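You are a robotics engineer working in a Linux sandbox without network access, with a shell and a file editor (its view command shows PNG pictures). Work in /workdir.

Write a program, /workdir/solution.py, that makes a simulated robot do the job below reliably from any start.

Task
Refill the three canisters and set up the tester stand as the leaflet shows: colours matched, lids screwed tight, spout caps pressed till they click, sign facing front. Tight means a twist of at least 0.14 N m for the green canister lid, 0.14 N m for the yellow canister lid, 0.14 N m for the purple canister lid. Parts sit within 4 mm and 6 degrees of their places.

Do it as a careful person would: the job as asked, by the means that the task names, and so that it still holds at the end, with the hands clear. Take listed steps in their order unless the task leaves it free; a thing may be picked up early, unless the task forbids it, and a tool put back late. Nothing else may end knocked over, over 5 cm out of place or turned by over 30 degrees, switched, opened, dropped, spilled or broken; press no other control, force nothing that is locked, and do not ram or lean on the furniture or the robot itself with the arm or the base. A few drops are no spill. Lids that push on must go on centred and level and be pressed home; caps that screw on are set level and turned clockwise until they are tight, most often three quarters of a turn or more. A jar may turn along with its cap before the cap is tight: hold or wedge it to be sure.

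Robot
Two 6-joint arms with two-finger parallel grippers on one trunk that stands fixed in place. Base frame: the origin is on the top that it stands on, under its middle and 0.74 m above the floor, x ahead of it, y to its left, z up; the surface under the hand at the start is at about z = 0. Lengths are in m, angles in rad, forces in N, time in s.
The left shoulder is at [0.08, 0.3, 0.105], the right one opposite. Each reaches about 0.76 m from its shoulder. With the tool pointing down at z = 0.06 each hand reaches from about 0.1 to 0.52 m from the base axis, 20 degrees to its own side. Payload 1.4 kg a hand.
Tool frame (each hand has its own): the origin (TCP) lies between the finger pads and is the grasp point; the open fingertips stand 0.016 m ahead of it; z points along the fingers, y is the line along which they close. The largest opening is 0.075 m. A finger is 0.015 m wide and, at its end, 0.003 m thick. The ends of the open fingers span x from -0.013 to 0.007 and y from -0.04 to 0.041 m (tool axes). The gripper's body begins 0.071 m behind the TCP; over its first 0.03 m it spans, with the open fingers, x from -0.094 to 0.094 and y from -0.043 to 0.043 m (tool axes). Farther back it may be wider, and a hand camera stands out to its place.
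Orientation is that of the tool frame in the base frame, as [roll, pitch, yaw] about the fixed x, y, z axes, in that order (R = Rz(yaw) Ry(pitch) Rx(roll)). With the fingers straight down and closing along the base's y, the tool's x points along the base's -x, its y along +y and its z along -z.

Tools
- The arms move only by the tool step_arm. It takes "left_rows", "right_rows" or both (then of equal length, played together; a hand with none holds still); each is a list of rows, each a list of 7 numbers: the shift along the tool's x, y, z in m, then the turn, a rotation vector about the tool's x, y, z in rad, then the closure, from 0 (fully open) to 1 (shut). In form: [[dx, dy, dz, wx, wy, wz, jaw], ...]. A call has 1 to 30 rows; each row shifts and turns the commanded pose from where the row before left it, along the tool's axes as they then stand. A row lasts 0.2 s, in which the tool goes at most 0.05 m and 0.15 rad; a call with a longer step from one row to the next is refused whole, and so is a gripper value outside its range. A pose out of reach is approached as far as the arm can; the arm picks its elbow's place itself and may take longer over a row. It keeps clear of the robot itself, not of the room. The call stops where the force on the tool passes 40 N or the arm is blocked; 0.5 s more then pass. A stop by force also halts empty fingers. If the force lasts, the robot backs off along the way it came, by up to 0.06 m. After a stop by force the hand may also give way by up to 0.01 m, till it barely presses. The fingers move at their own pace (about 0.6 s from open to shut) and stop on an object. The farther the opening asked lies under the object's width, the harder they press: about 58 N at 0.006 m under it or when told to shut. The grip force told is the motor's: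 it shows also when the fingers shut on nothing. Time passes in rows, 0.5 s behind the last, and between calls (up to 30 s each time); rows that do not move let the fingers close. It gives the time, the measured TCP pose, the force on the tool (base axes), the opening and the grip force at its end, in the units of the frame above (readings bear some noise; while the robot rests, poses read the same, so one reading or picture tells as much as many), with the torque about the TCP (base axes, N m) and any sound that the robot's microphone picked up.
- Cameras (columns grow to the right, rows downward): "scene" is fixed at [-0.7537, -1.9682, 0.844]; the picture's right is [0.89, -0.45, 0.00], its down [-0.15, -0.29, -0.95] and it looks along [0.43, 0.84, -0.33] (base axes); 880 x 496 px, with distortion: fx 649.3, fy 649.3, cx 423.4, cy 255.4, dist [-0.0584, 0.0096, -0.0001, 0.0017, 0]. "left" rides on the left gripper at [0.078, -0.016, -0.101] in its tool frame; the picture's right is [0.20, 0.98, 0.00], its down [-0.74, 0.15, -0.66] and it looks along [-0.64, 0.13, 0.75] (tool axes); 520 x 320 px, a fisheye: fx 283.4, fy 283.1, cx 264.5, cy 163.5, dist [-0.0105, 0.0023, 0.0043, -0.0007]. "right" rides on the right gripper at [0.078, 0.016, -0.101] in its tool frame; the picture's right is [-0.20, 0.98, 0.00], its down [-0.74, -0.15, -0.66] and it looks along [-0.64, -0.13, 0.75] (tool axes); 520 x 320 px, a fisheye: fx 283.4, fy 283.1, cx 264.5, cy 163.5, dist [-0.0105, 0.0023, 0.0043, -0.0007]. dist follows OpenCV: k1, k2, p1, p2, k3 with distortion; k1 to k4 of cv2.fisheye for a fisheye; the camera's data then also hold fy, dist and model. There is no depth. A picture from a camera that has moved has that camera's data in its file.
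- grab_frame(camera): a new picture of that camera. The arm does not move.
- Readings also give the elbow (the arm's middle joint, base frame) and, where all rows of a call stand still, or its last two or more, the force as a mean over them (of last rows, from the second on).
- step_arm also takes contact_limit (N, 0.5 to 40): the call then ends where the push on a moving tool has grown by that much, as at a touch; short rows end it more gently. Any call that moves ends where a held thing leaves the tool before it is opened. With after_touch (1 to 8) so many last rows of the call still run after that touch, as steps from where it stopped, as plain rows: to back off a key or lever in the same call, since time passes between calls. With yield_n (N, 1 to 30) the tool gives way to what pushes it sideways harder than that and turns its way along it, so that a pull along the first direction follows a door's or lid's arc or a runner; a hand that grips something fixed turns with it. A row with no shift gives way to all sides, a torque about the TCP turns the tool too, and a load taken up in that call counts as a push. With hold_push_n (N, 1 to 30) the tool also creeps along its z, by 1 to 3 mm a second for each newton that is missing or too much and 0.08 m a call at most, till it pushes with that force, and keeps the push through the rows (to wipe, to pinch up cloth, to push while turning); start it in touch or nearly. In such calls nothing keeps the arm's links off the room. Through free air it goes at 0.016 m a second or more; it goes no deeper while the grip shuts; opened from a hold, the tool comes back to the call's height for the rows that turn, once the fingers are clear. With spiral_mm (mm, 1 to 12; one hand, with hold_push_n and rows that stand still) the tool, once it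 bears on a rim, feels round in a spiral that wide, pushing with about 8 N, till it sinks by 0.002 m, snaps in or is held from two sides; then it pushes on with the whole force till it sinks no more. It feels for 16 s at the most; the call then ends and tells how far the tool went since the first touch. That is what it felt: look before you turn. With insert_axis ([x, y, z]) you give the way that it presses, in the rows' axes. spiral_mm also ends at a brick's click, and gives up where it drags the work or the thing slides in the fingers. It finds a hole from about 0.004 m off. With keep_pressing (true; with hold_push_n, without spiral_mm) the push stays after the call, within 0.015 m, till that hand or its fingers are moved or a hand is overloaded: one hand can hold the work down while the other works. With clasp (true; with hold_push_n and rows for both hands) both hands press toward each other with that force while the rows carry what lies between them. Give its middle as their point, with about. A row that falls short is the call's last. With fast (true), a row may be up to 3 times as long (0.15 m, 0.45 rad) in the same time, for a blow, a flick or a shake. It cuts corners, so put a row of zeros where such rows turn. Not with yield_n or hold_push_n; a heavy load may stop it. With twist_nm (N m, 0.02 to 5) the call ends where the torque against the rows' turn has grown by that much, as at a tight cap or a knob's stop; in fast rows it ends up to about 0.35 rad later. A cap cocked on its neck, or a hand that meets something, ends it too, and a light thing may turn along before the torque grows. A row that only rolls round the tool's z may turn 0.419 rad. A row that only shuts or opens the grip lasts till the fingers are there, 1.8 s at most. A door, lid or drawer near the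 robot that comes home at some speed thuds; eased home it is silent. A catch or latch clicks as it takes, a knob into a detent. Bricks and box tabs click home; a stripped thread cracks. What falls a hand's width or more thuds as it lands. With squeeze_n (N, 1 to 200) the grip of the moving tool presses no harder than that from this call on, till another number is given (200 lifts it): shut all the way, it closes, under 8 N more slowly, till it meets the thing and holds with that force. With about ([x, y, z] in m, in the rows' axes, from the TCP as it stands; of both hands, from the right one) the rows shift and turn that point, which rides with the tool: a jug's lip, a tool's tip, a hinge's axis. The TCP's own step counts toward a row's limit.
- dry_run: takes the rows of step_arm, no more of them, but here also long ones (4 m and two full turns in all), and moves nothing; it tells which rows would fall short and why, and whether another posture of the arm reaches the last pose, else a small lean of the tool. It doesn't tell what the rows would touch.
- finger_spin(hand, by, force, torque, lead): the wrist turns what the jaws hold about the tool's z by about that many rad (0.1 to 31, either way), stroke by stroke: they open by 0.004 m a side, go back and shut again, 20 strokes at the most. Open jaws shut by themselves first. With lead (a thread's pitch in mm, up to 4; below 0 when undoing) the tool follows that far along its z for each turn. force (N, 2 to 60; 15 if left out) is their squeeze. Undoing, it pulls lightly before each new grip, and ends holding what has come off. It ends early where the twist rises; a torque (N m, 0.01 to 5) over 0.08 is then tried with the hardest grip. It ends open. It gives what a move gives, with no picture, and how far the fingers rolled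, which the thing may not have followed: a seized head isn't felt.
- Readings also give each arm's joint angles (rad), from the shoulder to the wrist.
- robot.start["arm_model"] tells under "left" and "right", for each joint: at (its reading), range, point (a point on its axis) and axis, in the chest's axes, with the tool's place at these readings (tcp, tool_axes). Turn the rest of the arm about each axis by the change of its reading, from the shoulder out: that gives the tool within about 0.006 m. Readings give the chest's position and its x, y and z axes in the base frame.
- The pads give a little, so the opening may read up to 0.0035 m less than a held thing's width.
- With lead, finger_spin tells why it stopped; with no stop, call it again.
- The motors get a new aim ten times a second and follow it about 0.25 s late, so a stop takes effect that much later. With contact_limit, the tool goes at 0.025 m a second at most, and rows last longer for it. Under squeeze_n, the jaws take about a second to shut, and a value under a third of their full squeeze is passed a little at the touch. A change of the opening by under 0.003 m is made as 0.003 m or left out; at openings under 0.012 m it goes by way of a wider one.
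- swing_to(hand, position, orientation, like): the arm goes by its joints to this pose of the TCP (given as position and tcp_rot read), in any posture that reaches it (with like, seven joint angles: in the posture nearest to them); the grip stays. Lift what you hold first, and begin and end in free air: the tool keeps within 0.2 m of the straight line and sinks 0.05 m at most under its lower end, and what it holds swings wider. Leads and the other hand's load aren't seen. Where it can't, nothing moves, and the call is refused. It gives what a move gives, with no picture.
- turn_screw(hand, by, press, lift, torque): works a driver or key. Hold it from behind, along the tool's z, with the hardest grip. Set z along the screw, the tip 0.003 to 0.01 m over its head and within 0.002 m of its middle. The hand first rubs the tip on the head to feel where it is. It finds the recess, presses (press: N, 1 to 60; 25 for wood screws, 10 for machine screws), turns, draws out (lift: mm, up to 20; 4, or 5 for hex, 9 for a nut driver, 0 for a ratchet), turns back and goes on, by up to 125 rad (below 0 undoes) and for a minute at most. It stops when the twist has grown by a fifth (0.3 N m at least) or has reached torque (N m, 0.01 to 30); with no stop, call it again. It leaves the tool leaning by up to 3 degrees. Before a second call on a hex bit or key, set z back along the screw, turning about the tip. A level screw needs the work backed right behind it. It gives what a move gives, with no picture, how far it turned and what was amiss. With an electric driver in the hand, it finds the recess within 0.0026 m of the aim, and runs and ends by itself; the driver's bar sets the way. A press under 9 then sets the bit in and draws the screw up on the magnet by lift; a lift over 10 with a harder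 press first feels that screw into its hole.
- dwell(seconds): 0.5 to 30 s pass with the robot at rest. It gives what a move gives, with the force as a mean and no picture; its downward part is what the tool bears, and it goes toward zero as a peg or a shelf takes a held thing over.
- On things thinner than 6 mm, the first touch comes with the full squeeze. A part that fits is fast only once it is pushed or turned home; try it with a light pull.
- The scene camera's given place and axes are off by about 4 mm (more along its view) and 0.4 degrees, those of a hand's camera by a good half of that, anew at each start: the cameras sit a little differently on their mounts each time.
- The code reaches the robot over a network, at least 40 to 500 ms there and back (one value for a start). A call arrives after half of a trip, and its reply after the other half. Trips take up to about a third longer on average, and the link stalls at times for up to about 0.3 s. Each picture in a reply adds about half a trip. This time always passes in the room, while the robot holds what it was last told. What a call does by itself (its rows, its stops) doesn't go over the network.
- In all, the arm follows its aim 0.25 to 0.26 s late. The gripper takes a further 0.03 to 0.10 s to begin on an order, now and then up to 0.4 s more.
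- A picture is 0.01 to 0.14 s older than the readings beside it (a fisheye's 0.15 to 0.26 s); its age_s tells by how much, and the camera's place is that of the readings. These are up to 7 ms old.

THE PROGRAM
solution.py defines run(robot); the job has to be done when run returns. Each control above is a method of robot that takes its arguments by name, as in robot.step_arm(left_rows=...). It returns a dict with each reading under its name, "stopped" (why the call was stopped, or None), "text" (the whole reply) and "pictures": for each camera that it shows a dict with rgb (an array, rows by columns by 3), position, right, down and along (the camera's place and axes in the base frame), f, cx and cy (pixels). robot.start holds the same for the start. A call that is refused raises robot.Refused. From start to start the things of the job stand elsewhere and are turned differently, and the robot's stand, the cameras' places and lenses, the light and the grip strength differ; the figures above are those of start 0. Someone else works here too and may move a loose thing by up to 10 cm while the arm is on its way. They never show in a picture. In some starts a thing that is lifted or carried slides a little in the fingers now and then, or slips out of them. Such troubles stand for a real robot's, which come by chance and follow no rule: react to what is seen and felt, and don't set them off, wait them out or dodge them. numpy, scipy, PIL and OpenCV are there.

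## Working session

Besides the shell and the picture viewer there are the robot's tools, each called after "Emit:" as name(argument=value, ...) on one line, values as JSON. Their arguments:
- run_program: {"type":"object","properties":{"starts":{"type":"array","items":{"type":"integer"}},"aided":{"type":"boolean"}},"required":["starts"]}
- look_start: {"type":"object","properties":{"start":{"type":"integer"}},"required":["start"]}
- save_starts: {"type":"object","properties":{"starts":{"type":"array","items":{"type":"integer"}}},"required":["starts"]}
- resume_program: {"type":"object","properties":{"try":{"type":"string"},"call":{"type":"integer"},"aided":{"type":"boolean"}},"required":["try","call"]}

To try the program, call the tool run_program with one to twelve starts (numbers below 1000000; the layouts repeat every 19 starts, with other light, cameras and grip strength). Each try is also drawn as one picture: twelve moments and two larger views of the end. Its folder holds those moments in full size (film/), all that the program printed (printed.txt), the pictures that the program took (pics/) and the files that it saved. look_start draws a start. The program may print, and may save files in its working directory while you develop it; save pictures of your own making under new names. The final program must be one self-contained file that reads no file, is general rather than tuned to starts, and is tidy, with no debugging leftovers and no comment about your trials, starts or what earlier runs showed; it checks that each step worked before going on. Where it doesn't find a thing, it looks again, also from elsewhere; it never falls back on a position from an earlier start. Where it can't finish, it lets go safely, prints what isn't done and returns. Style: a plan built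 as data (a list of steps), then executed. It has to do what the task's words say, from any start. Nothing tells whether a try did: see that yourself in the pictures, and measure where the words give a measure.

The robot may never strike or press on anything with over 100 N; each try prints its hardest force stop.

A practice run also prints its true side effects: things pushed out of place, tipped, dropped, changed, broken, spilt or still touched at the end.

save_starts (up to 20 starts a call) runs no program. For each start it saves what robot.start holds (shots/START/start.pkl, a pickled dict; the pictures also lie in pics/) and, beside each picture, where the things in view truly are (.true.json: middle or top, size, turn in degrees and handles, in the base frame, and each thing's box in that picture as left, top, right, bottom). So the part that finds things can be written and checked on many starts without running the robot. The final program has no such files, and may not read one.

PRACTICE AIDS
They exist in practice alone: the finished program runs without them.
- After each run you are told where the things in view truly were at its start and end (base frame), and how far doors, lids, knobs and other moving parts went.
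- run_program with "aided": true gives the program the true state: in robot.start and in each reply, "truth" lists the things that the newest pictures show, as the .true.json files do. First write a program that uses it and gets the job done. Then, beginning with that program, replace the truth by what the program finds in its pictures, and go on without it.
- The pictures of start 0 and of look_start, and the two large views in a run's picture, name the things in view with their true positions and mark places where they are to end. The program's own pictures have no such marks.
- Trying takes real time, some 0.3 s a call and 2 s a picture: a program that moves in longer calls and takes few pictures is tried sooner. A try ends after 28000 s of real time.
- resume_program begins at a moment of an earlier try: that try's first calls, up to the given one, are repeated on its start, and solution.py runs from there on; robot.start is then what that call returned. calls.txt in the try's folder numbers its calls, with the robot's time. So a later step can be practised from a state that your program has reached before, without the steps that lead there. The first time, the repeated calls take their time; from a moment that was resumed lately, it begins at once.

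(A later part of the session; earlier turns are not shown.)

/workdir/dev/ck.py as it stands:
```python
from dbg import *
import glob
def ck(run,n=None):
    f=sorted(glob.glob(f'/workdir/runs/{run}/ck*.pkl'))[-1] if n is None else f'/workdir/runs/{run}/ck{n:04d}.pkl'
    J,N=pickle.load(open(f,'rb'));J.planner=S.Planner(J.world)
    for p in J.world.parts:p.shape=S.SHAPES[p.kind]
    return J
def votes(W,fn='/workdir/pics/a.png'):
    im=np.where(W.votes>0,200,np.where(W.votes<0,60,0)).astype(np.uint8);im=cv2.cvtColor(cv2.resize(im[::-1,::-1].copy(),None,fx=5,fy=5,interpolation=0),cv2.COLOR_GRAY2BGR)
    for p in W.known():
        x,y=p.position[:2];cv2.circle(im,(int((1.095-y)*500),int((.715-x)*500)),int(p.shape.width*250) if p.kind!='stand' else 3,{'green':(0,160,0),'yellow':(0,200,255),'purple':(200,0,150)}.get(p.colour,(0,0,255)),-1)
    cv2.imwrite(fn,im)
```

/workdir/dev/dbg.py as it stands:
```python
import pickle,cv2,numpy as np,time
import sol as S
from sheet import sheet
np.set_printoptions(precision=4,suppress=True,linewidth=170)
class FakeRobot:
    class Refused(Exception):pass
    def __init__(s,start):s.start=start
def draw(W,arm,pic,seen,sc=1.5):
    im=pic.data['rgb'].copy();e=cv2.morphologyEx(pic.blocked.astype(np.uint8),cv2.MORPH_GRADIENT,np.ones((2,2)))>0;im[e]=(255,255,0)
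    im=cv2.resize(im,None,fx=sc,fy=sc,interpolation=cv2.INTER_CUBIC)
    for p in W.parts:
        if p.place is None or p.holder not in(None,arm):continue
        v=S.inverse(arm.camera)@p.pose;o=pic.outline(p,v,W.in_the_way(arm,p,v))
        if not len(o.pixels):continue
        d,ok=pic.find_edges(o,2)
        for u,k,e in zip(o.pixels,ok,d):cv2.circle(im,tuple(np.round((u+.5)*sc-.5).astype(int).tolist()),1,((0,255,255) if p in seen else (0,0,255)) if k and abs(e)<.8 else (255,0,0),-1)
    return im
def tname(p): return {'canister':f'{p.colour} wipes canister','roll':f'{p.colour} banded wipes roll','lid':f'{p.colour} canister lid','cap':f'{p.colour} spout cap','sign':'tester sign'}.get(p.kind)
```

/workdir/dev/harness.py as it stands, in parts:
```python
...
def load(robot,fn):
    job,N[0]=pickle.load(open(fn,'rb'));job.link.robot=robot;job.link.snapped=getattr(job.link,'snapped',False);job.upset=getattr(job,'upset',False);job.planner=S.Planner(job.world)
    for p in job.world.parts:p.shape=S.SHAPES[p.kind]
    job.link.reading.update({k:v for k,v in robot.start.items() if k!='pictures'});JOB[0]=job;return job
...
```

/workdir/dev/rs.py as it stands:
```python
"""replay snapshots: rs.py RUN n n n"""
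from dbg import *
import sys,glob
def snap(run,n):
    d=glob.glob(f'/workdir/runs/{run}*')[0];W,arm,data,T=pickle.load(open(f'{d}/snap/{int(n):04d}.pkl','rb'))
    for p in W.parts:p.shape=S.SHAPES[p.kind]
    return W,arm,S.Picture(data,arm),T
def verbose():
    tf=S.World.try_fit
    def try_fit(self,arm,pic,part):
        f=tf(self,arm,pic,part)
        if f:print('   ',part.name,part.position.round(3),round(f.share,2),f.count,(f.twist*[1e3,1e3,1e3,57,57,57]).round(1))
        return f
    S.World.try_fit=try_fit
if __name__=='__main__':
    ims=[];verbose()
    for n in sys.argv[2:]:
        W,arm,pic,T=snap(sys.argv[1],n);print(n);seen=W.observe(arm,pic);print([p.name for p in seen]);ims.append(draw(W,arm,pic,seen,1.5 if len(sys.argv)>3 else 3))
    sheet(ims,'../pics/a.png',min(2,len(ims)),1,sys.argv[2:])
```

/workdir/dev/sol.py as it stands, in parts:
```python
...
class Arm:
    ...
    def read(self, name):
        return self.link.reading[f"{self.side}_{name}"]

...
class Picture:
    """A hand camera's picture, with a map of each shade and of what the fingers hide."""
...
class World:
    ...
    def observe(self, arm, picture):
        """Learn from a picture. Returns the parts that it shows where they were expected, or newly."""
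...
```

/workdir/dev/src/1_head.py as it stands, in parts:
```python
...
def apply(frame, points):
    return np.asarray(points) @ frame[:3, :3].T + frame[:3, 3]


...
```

```bash
cd /workdir; grep -E "^#(13[4-9]|122) " runs/025_start18/trace.txt | sed 's/head pan[^]]*\]//' | cut -c1-250; cd dev; python - <<'E'
from ck import *
L=pickle.load(open('/workdir/runs/025_start18/log.pkl','rb'))
for n in(135,144):
    l=[l for l in L if l[0]==n][0];print(l[3]['text'][:900]);print([k for k in l[3]])
K=pickle.load(open('/workdir/runs/025_start18/klog.pkl','rb'))
for k in K:
    if k[0] in(135,137,138,142,144):print(k[0],k[2].round(3),(k[3]+k[4][S.OFFSETS]+k[4][S.PLAY]-k[2]).round(3))
E
```

```text
#122 ace/put_down/go/travel 1 l p[344.1 26.8 110.8] F[ 3. -2. 10.] M[-0.05, -0.06, 0.0] g52.1/14.6 
#134 look l d1.0/0.14 [ sta ycan pcan grol yrol ycap] seat[-2.1 0.5 1.4] tilt[ 0.4 -0.1] true[0.335, 0.034, 0.056] tilt0
#135 ake/approach/go/travel 11 l p[ 276.6 -234.5 116.1] F[-3. 5. -1.] M[0.07, 0.0, 0.07] g72.2/0.0 
#136 look l d3.0/0.45 [grol pcap] true[0.271, -0.239, 0.051] tilt0
#137 ace/take/approach/move 2 l p[ 266.4 -237.2  75.3] F[ 3. -8. 2.] M[0.06, 0.04, 0.0] g72.2/0.0 
#138 ke/approach/steer/move 1 l p[ 267.6 -235.3  81.5] F[ 3. -7. 2.] M[0.0, 0.02, 0.05] g72.2/0.0 
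#139 look l d1.2/0.19 [grol pcap] true[0.271, -0.239, 0.051] tilt0
time: 231.6
left_position: [0.2822, -0.2277, 0.1166]
left_tcp_rot: [-3.103, 0.626, 1.862]
left_contact_force: [-2.7, 5.1, -0.9]
left_wrist_torque: [0.07, 0.0, 0.07]
left_finger_gap: 0.0722
left_grip_force: 0.0
left_joint angles: [1.147, 0.894, 0.0, 0.649, 0.979, 1.456, -0.108]
left_elbow: [0.153, 0.094, 0.2699]
right_position: [0.3185, -0.325, 0.4005]
right_tcp_rot: [-3.115, 1.133, 3.066]
right_contact_force: [-0.2, 0.3, -0.3]
right_wrist_torque: [0.02, -0.01, -0.01]
right_finger_gap: 0.075
right_grip_force: 0.1
right_joint angles: [-0.084, -0.447, 0.0, 1.349, 1.107, 1.588, -0.003]
right_elbow: [-0.034, -0.2919, 0.3432]
left joints allow a turn about the tool's z of: [1.92, -2.094]
chest position: [0.0001, -0.0001, 0.1049]
chest axes: [[1.0, 0.0, 0.0], [0.0, 1.0, 0.0], [0.0, 0.0, 1.0]]
head pan, tilt: [0.099, 1.033]
['stopped', 'text', 'time', 'left_position', 'left_tcp_rot', 'left_contact_force', 'left_wrist_torque', 'left_finger_gap', 'left_grip_force', 'left_joint angles', 'left_elbow', 'right_position', 'right_tcp_rot', 'right_contact_force', 'right_wrist_torque', 'right_finger_gap', 'right_grip_force', 'right_joint angles', 'right_elbow', "left joints allow a turn about the tool's z of", 'chest position', 'chest axes', 'head pan, tilt', 'truth']
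time: 246.8
left_position: [0.3406, 0.2163, 0.184]
left_tcp_rot: [-3.119, 0.642, 2.855]
left_contact_force: [2.3, -1.7, 1.0]
left_wrist_torque: [0.01, 0.05, -0.03]
left_finger_gap: 0.0431
left_grip_force: 13.0
left_joint angles: [0.274, -0.321, 0.0, 1.944, 0.878, 1.541, -0.01]
left_elbow: [-0.0012, 0.3168, 0.3552]
right_position: [0.3185, -0.325, 0.4005]
right_tcp_rot: [-3.115, 1.133, 3.066]
right_contact_force: [-0.4, 0.4, 0.5]
right_wrist_torque: [0.01, 0.02, -0.01]
right_finger_gap: 0.075
right_grip_force: 0.0
right_joint angles: [-0.084, -0.447, 0.0, 1.349, 1.107, 1.588, -0.003]
right_elbow: [-0.034, -0.2919, 0.3432]
left joints allow a turn about the tool's z of: [2.094, -2.094]
chest position: [0.0001, -0.0001, 0.1049]
chest axes: [[1.0, 0.0, 0.0], [0.0, 1.0, 0.0], [0.0, 0.0, 1.0]]
head pan, tilt: [0.099, 1.033]
['stopped', 'text', 'time', 'left_position', 'left_tcp_rot', 'left_contact_force', 'left_wrist_torque', 'left_finger_gap', 'left_grip_force', 'left_joint angles', 'left_elbow', 'right_position', 'right_tcp_rot', 'right_contact_force', 'right_wrist_torque', 'right_finger_gap', 'right_grip_force', 'right_joint angles', 'right_elbow', "left joints allow a turn about the tool's z of", 'chest position', 'chest axes', 'head pan, tilt', 'truth']
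135 [ 1.147  0.894  0.649  0.979  1.456 -0.108] [ 0.016 -0.    -0.099  0.076  0.01   0.   ]
137 [ 1.171  0.824  0.935  0.747  1.457 -0.108] [ 0.01  -0.052 -0.009  0.031  0.017  0.002]
138 [ 1.169  0.796  0.967  0.726  1.461 -0.108] [ 0.01  -0.048 -0.016  0.038  0.022  0.003]Traceback (most recent call last):
  File "<stdin>", line 7, in <module>
TypeError: unsupported operand type(s) for +: 'NoneType' and 'float'
```

View /workdir/runs/025_start18/film.png

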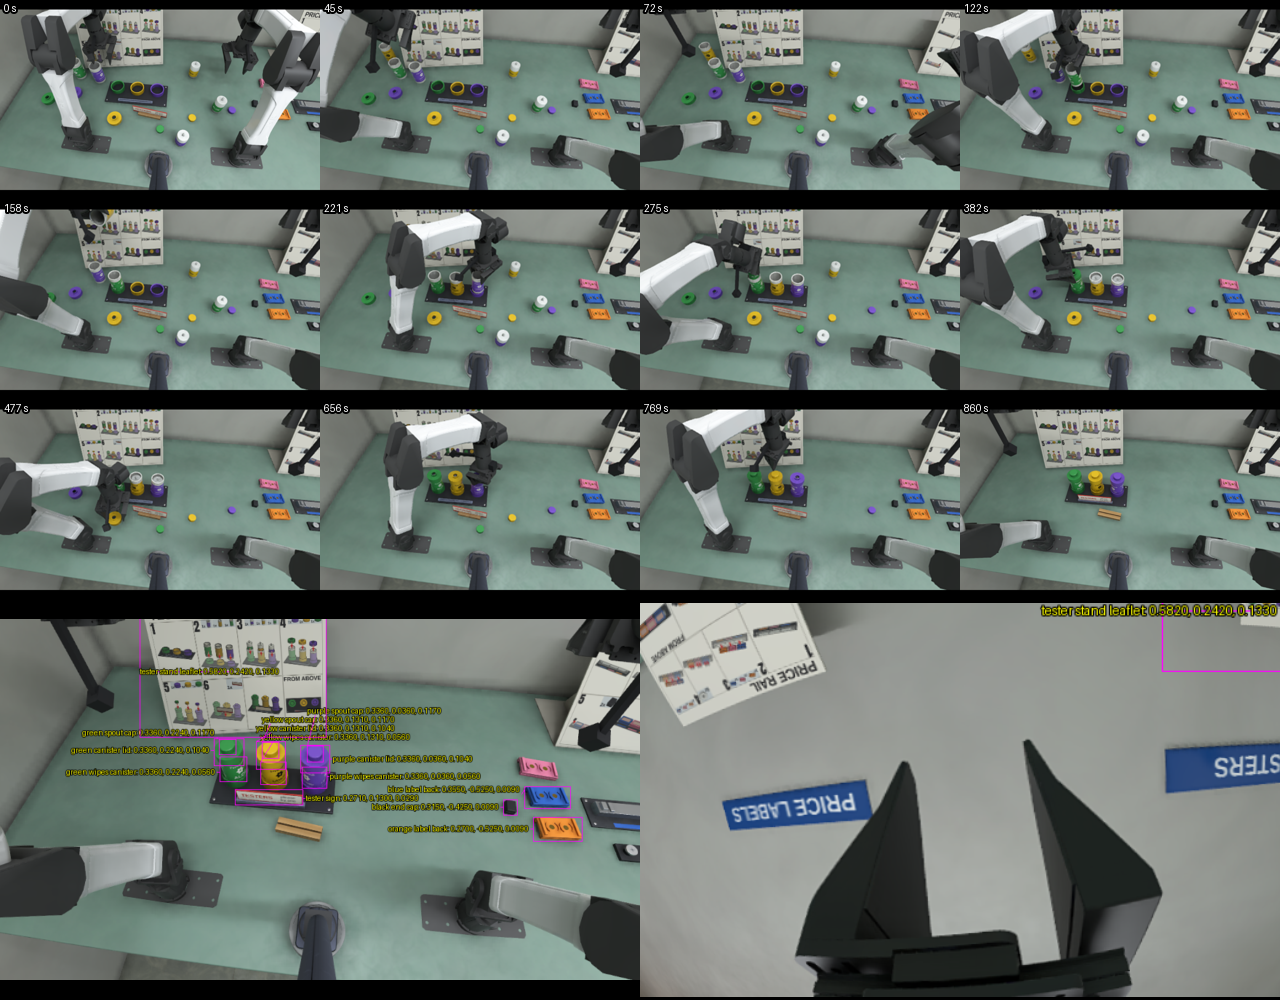

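```bash
cd /workdir/dev; cat > ev.py <<'E'
"""errors of held / seated estimates against truth, replaying snapshots: ev.py RUNPREFIX [every]"""
from rs import *
import collections
from multiprocessing import Pool
CZ={'canister':.05,'roll':.051,'lid':.012,'cap':.007,'sign':.0225}
def one(f):
    W,arm,data,T=pickle.load(open(f,'rb'));p=arm.load
    if p is None or tname(p) not in T:return None
    for q in W.parts:q.shape=S.SHAPES[q.kind]
    if not hasattr(arm,'other'):pass
    z0=S.apply(p.pose,S.UP*CZ[p.kind])[2];t0=time.time();pic=mkpic(data,arm,W);seen=W.observe(arm,pic)
    tz=T[tname(p)]['centre'][2];return p.kind,f.split('/')[-3][4:]+':'+f[-8:-4],(z0-tz)*1e3,(S.apply(p.pose,S.UP*CZ[p.kind])[2]-tz)*1e3,p in seen,time.time()-t0
if __name__=='__main__':
    F=[]
    for d in sorted(glob.glob(f'/workdir/runs/{sys.argv[1]}*')):
        L=open(d+'/trace.txt').read().split('\n')
        F+=[f"{d}/snap/{int(l.split()[0][1:]):04d}.pkl" for k,l in zip(L,L[1:]) if ' look ' in l and 'held' in l and 'take/move' in k]
    R=[r for r in Pool(2).map(one,F) if r]
    for k in CZ:
        r=[x for x in R if x[0]==k];a=np.array([x[2:] for x in r],float)
        if len(r):print(k,len(r),'before %.1f±%.1f after %.1f±%.1f seen %.2f t %.2f'%(a[:,0].mean(),a[:,0].std(),a[:,1].mean(),a[:,1].std(),a[:,2].mean(),a[:,3].mean()),[(x[1],round(x[2]),round(x[3])) for x in r if abs(x[3])>2.5])
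E
python - <<'E'
s=open('rs.py').read()
s=s.replace("def snap(","def mkpic(data,arm,W): return S.Picture(data,arm)\ndef snap(").replace("return W,arm,S.Picture(data,arm),T","return W,arm,mkpic(data,arm,W),T")
open('rs.py','w').write(s)
E
export OMP_NUM_THREADS=1; python ev.py 025
```

```text
canister 25 before -0.1±0.7 after 0.5±1.4 seen 1.00 t 0.13 [('start18:0106', -1, 4)]
roll 24 before 0.8±0.7 after 1.1±0.7 seen 1.00 t 0.11 [('start18:0143', 2, 3)]
lid 22 before 1.0±0.5 after 1.0±0.5 seen 1.00 t 0.08 []
cap 12 before -0.3±0.5 after 0.1±0.8 seen 1.00 t 0.07 []
sign 4 before -0.7±0.4 after -0.3±0.4 seen 0.75 t 0.09 []
```

```bash
cd /workdir; grep -n -B3 -A6 "left the tool" runs/*/trace.txt | grep -v "^--" | sed -E 's/ M\[[^]]*\]//; s/runs\///; s/\/trace.txt//' | cut -c1-200 | head -30; grep -c REFIT runs/025*/trace.txt runs/01[67]*/trace.txt | tr '\n' ' '; for s in 0 1 2 3 4 5 6 7 8 9 10 11 12 13 14 15 16 17 18; do ls shots/$s/pics | grep -E "png" | tr '\n' ' '; done | tr ' ' '\n' | sort | uniq -c
```

```text
011_start5-51-#166 place/take/steer/move 1 r p[ 398.5 -265.6  81.2] F[1. 0. 2.] g72.2/0.1 
011_start5-52-#167 look r d2.1/0.46 [ sta prol gcap ycap pcap] true[0.401, -0.269, 0.051] tilt0
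011_start5-53-#168 place/take/set_gap 1 {'squeeze_n': 14} r p[ 399.6 -265.9  82.8] F[0. 0. 2.] g43.3/15.0 
011_start5:54:#169 place/take/move 2 r p[ 399.8 -265.  133.6] F[-2. -0. -1.] g26.1/0.0 stopped in row 2 (right hand): the held thing left the tool; the commanded pose is now the measured one
011_start5-55-#170 look r d0.1/0.02 [ sta pcap] held[-1.4 0.  7.6] true[0.397, -0.271, 0.051] tilt0
011_start5-56-#171 place/bring/go/travel 24 r p[ 97. -68.  99.4] F[1. 0. 0.] g0.0/7.6 
011_start5-57-#172 look r d1.1/0.29 [ylid gcap ycap pcap rsig] held[-1.4 0.  7.6] true[0.397, -0.271, 0.051] tilt0
011_start5-58-#173 place/bring/steer/move 1 r p[ 86.4 -71.9 88.6] F[0. 2. 1.] g0.0/8.1 
011_start5-59-#174 place/bring/steer/move 1 r p[ 87.9 -70.5 88.7] F[1. 3. 1.] g0.0/7.9 
011_start5-60-#175 look r d0.6/0.36 [ylid ycap pcap rsig] held[-1.4 0.  7.6] true[0.397, -0.271, 0.051] tilt0
015_start5-88-#439 2 l p[331.8 129.6 107.3] F[-12. -0. 25.] g60.8/42.1 
015_start5-89-#440 4 l p[335. 129.9 105.8] F[-12.  2. 24.] g60.8/43.4 
015_start5-90-#441 4 l p[342.1 127.2 106.8] F[-11.  2. 24.] g60.8/43.2 
015_start5:91:#442 4 l p[404.5 111.5 59.4] F[ 2. -1. 0.] g0.0/0.0 stopped in row 4 (left hand): the held thing left the tool; the commanded pose is now the measured one
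015_start5:92:W stop stopped in row 4 (left hand): the held thing left the tool; the commanded pose is now the measured one
015_start5-93-W 28 10 [-19.31   0.32 -11.85   2.    23.95   2.27] [11.53  0.01  0.55  0.1   0.45  0.  ] 24.7 glid z0.104 y176.0 t1 | gcan z0.056 y-12.0 t1 // glid z0.104 y34.0 t0 | gcan z0.056 y-157.0
015_start5-94-#444 glide 15 l p[348.7 114.2 111.8] F[ 6. -3. 0.] g0.0/0.1 
015_start5-95-#445 set_gap 1 l p[366.1 87.4 122.4] F[ 6. -6. 0.] g74.1/0.1 
015_start5-96-#446 move 1 l p[335.9 122.3 143.2] F[-1. 1. -1.] g74.9/0.3 
015_start5-97-#447 look l d1.2/0.45 [gcap ylid pcap rsig] seat[ 0.9 0.1 -3.2] tilt[0.2 0.3] true[0.337, 0.125, 0.104] tilt0
runs/025_start11/trace.txt:0 runs/025_start18/trace.txt:2 runs/025_start2/trace.txt:0 runs/025_start3/trace.txt:0 runs/025_start4/trace.txt:0 runs/025_start6/trace.txt:0 runs/025_start7/trace.txt:3 runs/025_start8/trace.txt:0 runs/016_start0/trace.txt:0 runs/016_start10/trace.txt:0 runs/016_start5/trace.txt:0 runs/016_start7/trace.txt:0 runs/017_start0/trace.txt:0 runs/017_start10/trace.txt:0 runs/017_start5/trace.txt:0 runs/017_start7/trace.txt:0      19 000_left.png
     19 000_right.png
     19 000_scene.png
```

```bash
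cd /workdir/dev && wc -l src/* && cat src/1_head.py src/2_arm.py
```

```text
  246 src/1_head.py
  207 src/2_arm.py
  388 src/3_vision.py
  229 src/4_plan.py
  336 src/5_job.py
 1406 total
"""Refill the three wipes canisters and set up the tester stand as its leaflet shows.

The hand cameras find every part by fitting its outline to the edges in their pictures.
One Kalman filter holds the parts' poses together with the errors of both arms' readings,
so each picture also calibrates the arm that took it. The job is a list of steps, and each
step is checked by sight or feel before the next begins. Units are m, rad, N and s.
"""
import itertools
from collections import namedtuple

import cv2
import numpy as np
from scipy.ndimage import binary_closing, minimum_filter1d
from scipy.spatial.distance import cdist
from scipy.spatial.transform import Rotation

COLOURS = ("green", "yellow", "purple")
UP = np.array([0.0, 0.0, 1.0])


class Trouble(Exception):
    """An action did not work out; the step may be tried again."""


class NoRoute(Trouble):
    """The arm cannot get there without touching something."""


# ---------------------------------------------------------------- poses

def turn(vector):
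    return cv2.Rodrigues(np.asarray(vector, float))[0]


def turn_vector(matrix):
    return Rotation.from_matrix(matrix).as_rotvec()


def pose(position=(0, 0, 0), axes=np.eye(3)):
    result = np.eye(4)
    result[:3, :3], result[:3, 3] = axes, position
    return result


def inverse(frame):
    return pose(-frame[:3, :3].T @ frame[:3, 3], frame[:3, :3].T)


def twist_pose(twist):
    return pose(twist[:3], turn(twist[3:]))


def adjoint(frame):
    """Takes a small shift and turn in the frame's own axes to the outer axes."""
    axes = frame[:3, :3]
    return np.block([[axes, np.cross(frame[:3, 3], axes.T).T], [np.zeros((3, 3)), axes]])


def apply(frame, points):
    return np.asarray(points) @ frame[:3, :3].T + frame[:3, 3]


def shifted(frame, shift):
    return pose(frame[:3, 3] + shift, frame[:3, :3])


def turned(frame, vector, pivot):
    axes = turn(vector)
    return pose(pivot - axes @ pivot, axes) @ frame


def blend(first, second, share):
    swing = turn_vector(second[:3, :3] @ first[:3, :3].T)
    return pose(first[:3, 3] + share * (second[:3, 3] - first[:3, 3]), turn(share * swing) @ first[:3, :3])


def nearest_axes(columns):
    left, _, right = np.linalg.svd(np.array(columns, float).T)
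    return left @ right


def tool_axes(heading, lean):
    """Fingers down, leaning towards the heading and closing across it."""
    return turn(UP * heading) @ turn([0, -lean, 0]) @ np.diag([-1.0, 1.0, -1.0])


def lean_of(frame):
    """The angle between a frame's z and the vertical."""
    return float(np.arccos(np.clip(frame[2, 2], -1, 1)))


def length(vector):
    return float(np.linalg.norm(vector))


# ---------------------------------------------------------------- the parts' shapes
# Each has its origin under its middle, with z up. An edge's shade names what lies on its
# inner side: a colour, "own" for the part's colour, "light", "dark" or "any".

Tube = namedtuple("Tube", "y inner outer bottom top")
Box = namedtuple("Box", "low high")
Circle = namedtuple("Circle", "y radius z outward upward shade")
Flank = namedtuple("Flank", "radius bottom top shade")
Line = namedtuple("Line", "start end inward facing shade")
Shape = namedtuple("Shape", "solids edges width height colour_z")

RING_Y = {"green": 0.095, "yellow": 0.0, "purple": -0.095}
PLATE_Z, RING_Z, SLOT_X, RAIL_Z, BLOCK_SLOT_Z = 0.006, 0.03, -0.066, 0.0153, 0.005
SIGN_END = 0.075


def rectangle(x0, x1, y, z, sense, shade, facing=0):
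    """Four level edges. With facing, each counts only from its outer (1) or inner (-1) side."""
    sides = [((x0, -y), (x0, y), (1, 0)), ((x1, -y), (x1, y), (-1, 0)),
             ((x0, y), (x1, y), (0, -1)), ((x0, -y), (x1, -y), (0, 1))]
    return [Line((*a, z), (*b, z), (sense * u, sense * v, 0), (-facing * u, -facing * v, 0) if facing else UP, shade)
            for a, b, (u, v) in sides]


def stand_shape():
    solids = [Box((-0.078, -0.145, 0), (0.039, 0.145, PLATE_Z)),
              Box((SLOT_X - 0.006, -0.08, 0), (SLOT_X + 0.006, 0.08, RAIL_Z))]
    edges = (rectangle(-0.0775, 0.0391, 0.1444, PLATE_Z, 1, "dark", -1) + rectangle(-0.0775, 0.0391, 0.1444, 0, 1, "dark", 1)
             + rectangle(SLOT_X - 0.006, SLOT_X + 0.006, 0.0796, RAIL_Z, 1, "light")
             + rectangle(SLOT_X - 0.0019, SLOT_X + 0.0019, 0.0755, RAIL_Z, -1, "light"))
    for colour, y in RING_Y.items():
        solids.append(Tube(y, 0.0282, 0.032, 0, RING_Z - 0.0005))
        edges += [Circle(y, 0.032, RING_Z, -1, 0, colour), Circle(y, 0.0276, RING_Z - 0.002, 1, 0, colour),
                  Circle(y, 0.032, PLATE_Z, 0, 1, colour), Circle(y, 0.0277, PLATE_Z, 0, 1, colour)]
    return Shape(solids, edges, 0.29, RING_Z, 0.02)


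def sign_shape():
    """A thin red board along y, with its printed face towards -x."""
    x, y, z = 0.0015, SIGN_END, 0.045
    edges = [Line((-x, -y, z), (-x, y, z), (1, 0, 0), UP, "own"), Line((x, -y, z), (x, y, z), (-1, 0, 0), (-1, 0, 0), "own")]
    edges += [Line((-x, end, z), (x, end, z), (0, -np.sign(end), 0), (-1, 0, 0), "own") for end in (-y, y)]
    for side, shade in ((1, "own"), (-1, "any")):
        for end in (-y, y):
            edges += [Line((side * x, 0.7 * end, 0), (side * x, end, 0), UP, (side, 0, 0), shade),
                      Line((side * x, end, 0), (side * x, end, z), (0, -np.sign(end), 0), (side, 0, 0), shade)]
    return Shape([Box((-x, -y, 0), (x, y, z))], edges, 2 * x, z, 0.035)


def fingers_shape():
    """The edges of the open fingers that their own camera sees, in the tool frame."""
    edges = []
    for side in (-1, 1):
        edges.append(Line((-0.0088, side * 0.0375, 0.012), (-0.0389, side * 0.0375, -0.03), (1, 0, 0), (1, 0, 0), "dark"))
        edges += [Line((0.0076, side * y0, z0), (0.0076, side * y1, z1), (0, -side, 0), (1, 0, 0), "dark")
                  for y0, z0, y1, z1 in ((0.0396, 0.012, 0.0426, -0.005), (0.0434, -0.012, 0.0549, -0.04))]
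    return Shape([], edges, 0, 0, 0.1)


SHAPES = {
    "fingers": fingers_shape(),
    "stand": stand_shape(),
    "sign": sign_shape(),
    "block": Shape([Box((-0.016, -0.05, 0), (0.016, 0.05, 0.015))], [], 0.032, 0.015, 0),
    "canister": Shape([Tube(0, 0.0238, 0.0262, 0, 0.099)],
                      [Circle(0, 0.0264, 0.0003, 0, 1, "light"), Circle(0, 0.0266, 0.0106, 0, 1, "own"),
                       Circle(0, 0.0267, 0.0814, 0, -1, "own"), Flank(0.0268, 0.015, 0.077, "own"),
                       Circle(0, 0.0268, 0.0999, -1, 0, "light"), Circle(0, 0.0232, 0.0989, 1, 0, "light")], 0.053, 0.1, 0.046),
    "roll": Shape([Tube(0, 0, 0.0212, 0, 0.0816), Tube(0, 0, 0.005, 0, 0.101)],
                  [Circle(0, 0.0219, 0.0157, 0, 1, "own"), Circle(0, 0.0219, 0.0543, 0, -1, "own"), Flank(0.022, 0.019, 0.051, "own"),
                   Flank(0.022, 0.057, 0.079, "any"), Circle(0, 0.0211, 0.0815, -1, 0, "light")], 0.044, 0.101, 0.035),
    "lid": Shape([Tube(0, 0.009, 0.0306, 0, 0.0167), Tube(0, 0.009, 0.012, 0, 0.023)],
                 [Circle(0, 0.0307, 0, 0, 1, "own"), Circle(0, 0.0307, 0.0168, -1, 0, "own"),
                  Circle(0, 0.0088, 0.023, 1, 0, "own")], 0.0612, 0.023, 0.012),
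    "cap": Shape([Tube(0, 0, 0.0163, 0, 0.013)],
                 [Circle(0, 0.0163, 0.0003, 0, 1, "own"), Circle(0, 0.0164, 0.013, -1, 0, "own")], 0.0326, 0.014, 0.009),
}


def sample_edge(edge, eye):
    """Points on an edge as seen from the eye, with its direction and the way to its inner side."""
    if isinstance(edge, Circle):
        angles = np.linspace(0, 2 * np.pi, 48 if edge.radius > 0.01 else 20, endpoint=False)
        out = np.c_[np.cos(angles), np.sin(angles), 0 * angles]
        return out * edge.radius + [0, edge.y, edge.z], np.cross(UP, out), out * edge.outward + UP * edge.upward
    if isinstance(edge, Flank):
        spread = np.arccos(min(1, edge.radius / max(length(eye[:2]), 1e-6)))
        angles = np.arctan2(eye[1], eye[0]) + np.repeat([-spread, spread], 12)
        out = np.c_[np.cos(angles), np.sin(angles), 0 * angles]
        return out * edge.radius + np.outer(np.tile(np.linspace(edge.bottom, edge.top, 12), 2), UP), out * 0 + UP, -out
    run = np.subtract(edge.end, edge.start)
    count = int(np.clip(length(run) / 0.005, 2, 24))
    points = edge.start + np.outer((np.arange(count) + 0.5) / count, run)
    if np.dot(eye - edge.start, edge.facing) < 0:
        points = points[:0]
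    return points, points * 0 + run / length(run), points * 0 + edge.inward


def hides(solid, eye, points, grow):
    """Which points the solid, grown by so much, hides from the eye."""
    ray = points - eye
    ray[np.abs(ray) < 1e-9] = 1e-9
    if isinstance(solid, Box):
        ends = np.array([(np.array(solid.low) - grow - eye) / ray, (np.array(solid.high) + grow - eye) / ray])
        return np.maximum(ends.min(0).max(1), 0) < np.minimum(ends.max(0).min(1), 1)
    ends = np.clip((np.array([[solid.bottom - grow], [solid.top + grow]]) - eye[2]) / ray[:, 2], 0, 1)
    first, last = ends.min(0), ends.max(0)
    start, ray = eye[:2] - [0, solid.y], ray[:, :2]
    closest = np.clip(-(ray @ start) / (ray ** 2).sum(1), first, last)
    radii = np.linalg.norm(start + np.array([first, closest, last])[..., None] * ray, axis=2)
    return (last > first) & (radii[1] < solid.outer + grow) & (radii.max(0) > solid.inner - grow)


def distance_to(solid, points):
    if isinstance(solid, Box):
        outside = np.maximum(solid.low - points, points - solid.high)
    else:
        outside = np.stack([np.hypot(points[..., 0], points[..., 1] - solid.y) - solid.outer,
                            np.maximum(solid.bottom - points[..., 2], points[..., 2] - solid.top)], -1)
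    return np.linalg.norm(np.maximum(outside, 0), axis=-1) + np.minimum(outside.max(-1), 0)


def surface_points(solid):
    if isinstance(solid, Box):
        return np.array(list(itertools.product(*map(np.linspace, solid.low, solid.high, (2, 9, 3)))))
    angles = np.linspace(0, 2 * np.pi, 10, endpoint=False)
    return np.array([[radius * np.cos(a), solid.y + radius * np.sin(a), z] for z in np.linspace(solid.bottom, solid.top, 4)
                     for radius, a in [(0, 0), *itertools.product([solid.outer], angles)]])


class Part:
    """A thing on the bench. While an arm holds it, its place is told in that tool's frame."""

    def __init__(self, kind, colour=None):
        self.kind, self.colour, self.shape = kind, colour, SHAPES[kind]
        self.name = f"{colour} {kind}" if colour in COLOURS else kind
        self.place = None
        self.lost_at = np.array([0.3, 0, 0])
        self.holder = None
        self.support = None
        self.states = None

    @property
    def pose(self):
        return self.holder.tool @ self.place if self.holder else self.place

    @property
    def position(self):
        return self.pose[:3, 3]


# ---------------------------------------------------------------- the arms

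JOINTS = [0, 1, 3, 4, 5, 6]
SQUARE = np.array([0, 0, 1, 1, 1, 0]) * np.pi / 2
STIFFNESS = np.array([80, 80, 80, 10, 10, 10])
OPEN_GAP = 0.075
# A finger's sections, in the tool frame: z, its two ends in x, and its thickness.
FINGER = [(0.016, -0.007, 0.0075, 0.003), (0.0, -0.018, 0.0075, 0.005), (-0.015, -0.029, 0.008, 0.008),
          (-0.03, -0.041, 0.008, 0.014), (-0.045, -0.062, 0.008, 0.023), (-0.06, -0.095, 0.008, 0.029)]
PAD = np.array([-0.001, 0.0, 0.008])
# An arm's errors: joint offsets, play in the joints, and the poses of its base and its tool.
OFFSETS, PLAY, BASE, TOOL = (slice(6 * i, 6 * i + 6) for i in range(4))
PLAY_SPREAD = 0.0022
ERROR_SPREAD = np.repeat([0.025, PLAY_SPREAD, 0.007, 0.015, 0.005, 0.01], [6, 6, 3, 3, 3, 3])


def finger_points(gap, side, count=2):
    return np.array([[x, side * (gap / 2 + y), z] for z, back, front, thickness in FINGER
                     for x in np.linspace(back, front, count) for y in (0, thickness)])


class Arm:
    """One arm: its kinematics, its calibration and the calls that move it."""

    def __init__(self, link, side):
        self.link, self.side = link, side
        start = link.reading
        model, chest = start["arm_model"][side], np.array(start["chest position"])
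        self.limits = np.array(model["range"])[JOINTS]
        self.zero = np.array(model["at"])[JOINTS]
        self.pivots = np.array(model["point"])[JOINTS] + chest
        self.axes = np.array([axis / length(axis) for axis in np.array(model["axis"])[JOINTS]])
        self.tip = pose(model["tcp"] + chest, nearest_axes(model["tool_axes"]))
        self.tip, self.pivots, self.axes = self.chain(SQUARE)
        self.zero = SQUARE
        told = pose(self.read("position"), Rotation.from_euler("xyz", self.read("tcp_rot")).as_matrix())
        camera = start["pictures"][side]
        self.mount = inverse(told) @ pose(camera["position"], nearest_axes([camera[k] for k in ("right", "down", "along")]))
        self.mount_checked = False
        self.errors = np.zeros(len(ERROR_SPREAD))
        self.states = None
        self.seen_at = self.joints
        self.aim = self.chain(self.joints)[0]
        self.jaw = 0.0
        self.load = None

    def read(self, name):
        return self.link.reading[f"{self.side}_{name}"]

    @property
    def joints(self):
        return np.array(self.read("joint angles"))[JOINTS]

    @property
    def gap(self):
        return self.read("finger_gap")

    @property
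    def tool(self):
        return self.true_tool(self.joints)

    @property
    def camera(self):
        return self.tool @ self.mount

    def chain(self, joints):
        """The uncalibrated tool pose, and a point on each joint's axis with its direction."""
        frame, pivots, axes = np.eye(4), [], []
        for pivot, axis, angle in zip(self.pivots, self.axes, joints - self.zero):
            pivots.append(apply(frame, pivot))
            axes.append(frame[:3, :3] @ axis)
            frame = frame @ turned(np.eye(4), axis * angle, pivot)
        return frame @ self.tip, np.array(pivots), np.array(axes)

    def base_error(self):
        return pose(self.pivots[0]) @ twist_pose(self.errors[BASE]) @ pose(-self.pivots[0])

    def true_tool(self, joints):
        frame = self.chain(joints + self.errors[OFFSETS] + self.errors[PLAY])[0]
        return self.base_error() @ frame @ twist_pose(self.errors[TOOL])

    def error_twists(self):
        """How each error moves the hand, as twists in the base frame."""
        _, pivots, axes = self.chain(self.joints + self.errors[OFFSETS])
        joints = adjoint(self.base_error()) @ np.vstack([np.cross(pivots, axes).T, axes.T])
        return np.hstack([joints, joints, adjoint(pose(self.pivots[0])), adjoint(self.tool)])

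    def solve(self, tool, margin=0.02):
        """The joint readings that put the tool truly at this pose, or None."""
        frame = inverse(self.base_error()) @ tool @ inverse(twist_pose(self.errors[TOOL])) @ inverse(self.tip)
        base, shoulder, elbow, wrist = self.pivots[:4]
        hub = np.array([*self.pivots[5, :2], self.pivots[4, 2]])
        centre = apply(frame, hub) - base
        heading = np.arctan2(centre[1], centre[0])
        rest = turn(-UP * heading) @ frame[:3, :3]
        pitch = np.arctan2(rest[0, 2], rest[2, 2])
        reach = turn(-UP * heading) @ centre + base - turn([0, pitch, 0]) @ (hub - wrist) - shoulder
        upper, fore = length(elbow - shoulder), length(wrist - elbow)
        cosine = (reach @ reach - upper ** 2 - fore ** 2) / (2 * upper * fore)
        if abs(cosine) > 0.96:
            return None
        bend = np.arccos(cosine)
        lift = np.arctan2(reach[0], reach[2]) - np.arctan2(fore * np.sin(bend), upper + fore * cosine)
        bend -= np.arctan2((wrist - elbow)[0], (wrist - elbow)[2])
        joints = SQUARE - self.errors[OFFSETS] - self.errors[PLAY] + [
            heading * self.axes[0, 2], lift, bend, pitch - lift - bend,
            np.arcsin(np.clip(-rest[1, 2], -1, 1)) * self.axes[4, 0], np.arctan2(rest[1, 0], rest[1, 1]) * self.axes[5, 2]]
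        inside = (joints > self.limits[:, 0] + margin) & (joints < self.limits[:, 1] - margin)
        return joints if inside.all() and abs(joints[4] - SQUARE[4]) < 1.3 else None

    def hand_balls(self, gap):
        """Balls (x, y, z, radius) that cover the fingers, gripper and camera, in the tool frame."""
        points = np.vstack([finger_points(gap, side, 6) for side in (-1, 1)]
                           + [list(itertools.product(np.linspace(-0.098, 0.01, 6), np.linspace(-0.045, 0.045, 5), [-0.063, -0.09]))])
        lens = self.mount[:3, 3]
        balls = [[*(lens + [0.009, 0, -0.011]), 0.021], [0.04, lens[1] / 2, -0.12, 0.012], [0.01, 0, -0.123, 0.012]]
        balls += [[-0.044, 0, z, 0.032] for z in (-0.11, -0.145, -0.18)]
        return np.vstack([np.c_[points, np.zeros(len(points))], balls])

    def link_balls(self, joints):
        """Balls along the base and upper arm, and along the forearm and wrist."""
        _, pivots, axes = self.chain(joints + self.errors[OFFSETS])
        near = [[*self.pivots[0, :2], 0.04, 0.055]] + [[*p, 0.042] for p in np.linspace(pivots[1], pivots[2], 8)]
        far = [[*p, 0.04] for p in np.linspace(pivots[2], pivots[3], 7)]
        far.append([*(pivots[4] + 0.02 * axes[4] * self.axes[4, 0]), 0.042])
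        return np.array(near), np.array(far)

    def body_balls(self):
        hand = self.hand_balls(self.gap)
        return np.vstack([np.c_[apply(self.tool, hand[:, :3]), hand[:, 3]], *self.link_balls(self.joints)])

    def strain(self, joints):
        """A cost for a posture that is twisted or close to a joint's end."""
        slack = np.minimum(joints - self.limits[:, 0], self.limits[:, 1] - joints)
        return (np.clip(1 - slack / 0.25, 0, None) ** 2).sum() + 0.08 * joints[5] ** 2 + 0.8 * (joints[4] - SQUARE[4]) ** 2 + max(0, 0.7 - joints[2])

    def play(self, aims, **options):
        """Send the aim through these uncalibrated poses. Only a contact that was asked for may stop it."""
        rows = []
        for aim in aims:
            step = inverse(self.aim) @ aim
            count = int(max(length(step[:3, 3]) / 0.048, length(turn_vector(step[:3, :3])) / 0.145)) + 1
            for stop in [blend(self.aim, aim, (i + 1) / count) for i in range(count)]:
                step = inverse(self.aim) @ stop
                rows.append([*map(float, step[:3, 3]), *map(float, turn_vector(step[:3, :3])), float(self.jaw)])
                self.aim = stop
        for first in range(0, len(rows), 30):
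            stopped = self.link.call("step_arm", **{f"{self.side}_rows": rows[first:first + 30]}, **options)["stopped"]
            if stopped:
                self.aim = self.chain(self.joints)[0]
                if "contact_limit" in options and "left the tool" not in stopped:
                    return
                raise Trouble(f"the {self.side} arm was {stopped}")

    def travel(self, path):
        """Follow joint waypoints through free air."""
        self.play([self.chain(joints)[0] for joints in path])
        self.aim = blend(self.aim, self.chain(self.joints)[0], 0.25)

    def aim_for(self, tool, force=0.0):
        """Where to aim so that the soft joints keep the tool at a true pose while its pads press down so hard."""
        joints = self.solve(tool, -0.2)
        if joints is None:
            raise Trouble(f"the {self.side} arm cannot reach there")
        _, pivots, axes = self.chain(joints + self.errors[OFFSETS])
        return self.chain(joints - force * np.cross(axes, apply(tool, PAD) - pivots)[:, 2] / STIFFNESS)[0]

    def move(self, tools, **options):
        """Go through these true poses, keeping the aim's present lead over the tool."""
        lead = inverse(self.chain(self.joints)[0]) @ self.aim
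        self.play([self.aim_for(tool) @ lead for tool in tools], **options)

    def press(self, tools, force):
        self.play([self.aim_for(tool, force) for tool in tools])

    def steer(self, tool, within, tries=2):
        """Close in on a pose by the joints' readings."""
        for _ in range(tries):
            miss = inverse(self.tool) @ tool
            if length(miss[:3, 3]) > within or length(turn_vector(miss[:3, :3])) > 12 * within:
                self.move([tool])

    def set_gap(self, gap, **options):
        self.jaw = float(np.clip(1 - gap / OPEN_GAP, 0, 1))
        self.play([self.aim], **options)

    def grips(self, part):
        return -min(0.005, 0.7 * part.shape.width) < self.gap - part.shape.width < 0.004


class Link:
    """The calls to the robot, with the newest readings and whether something was heard to snap in."""

    def __init__(self, robot):
        self.robot, self.reading = robot, dict(robot.start)
        self.snapped = False

    def call(self, name, **arguments):
        try:
            reply = getattr(self.robot, name)(**arguments)
        except self.robot.Refused as refusal:
            raise Trouble(f"{name} was refused: {refusal}") from None
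        self.reading.update(reply)
        self.snapped |= any(sound in reply["text"] for sound in ("snap", "click"))
        return reply
```

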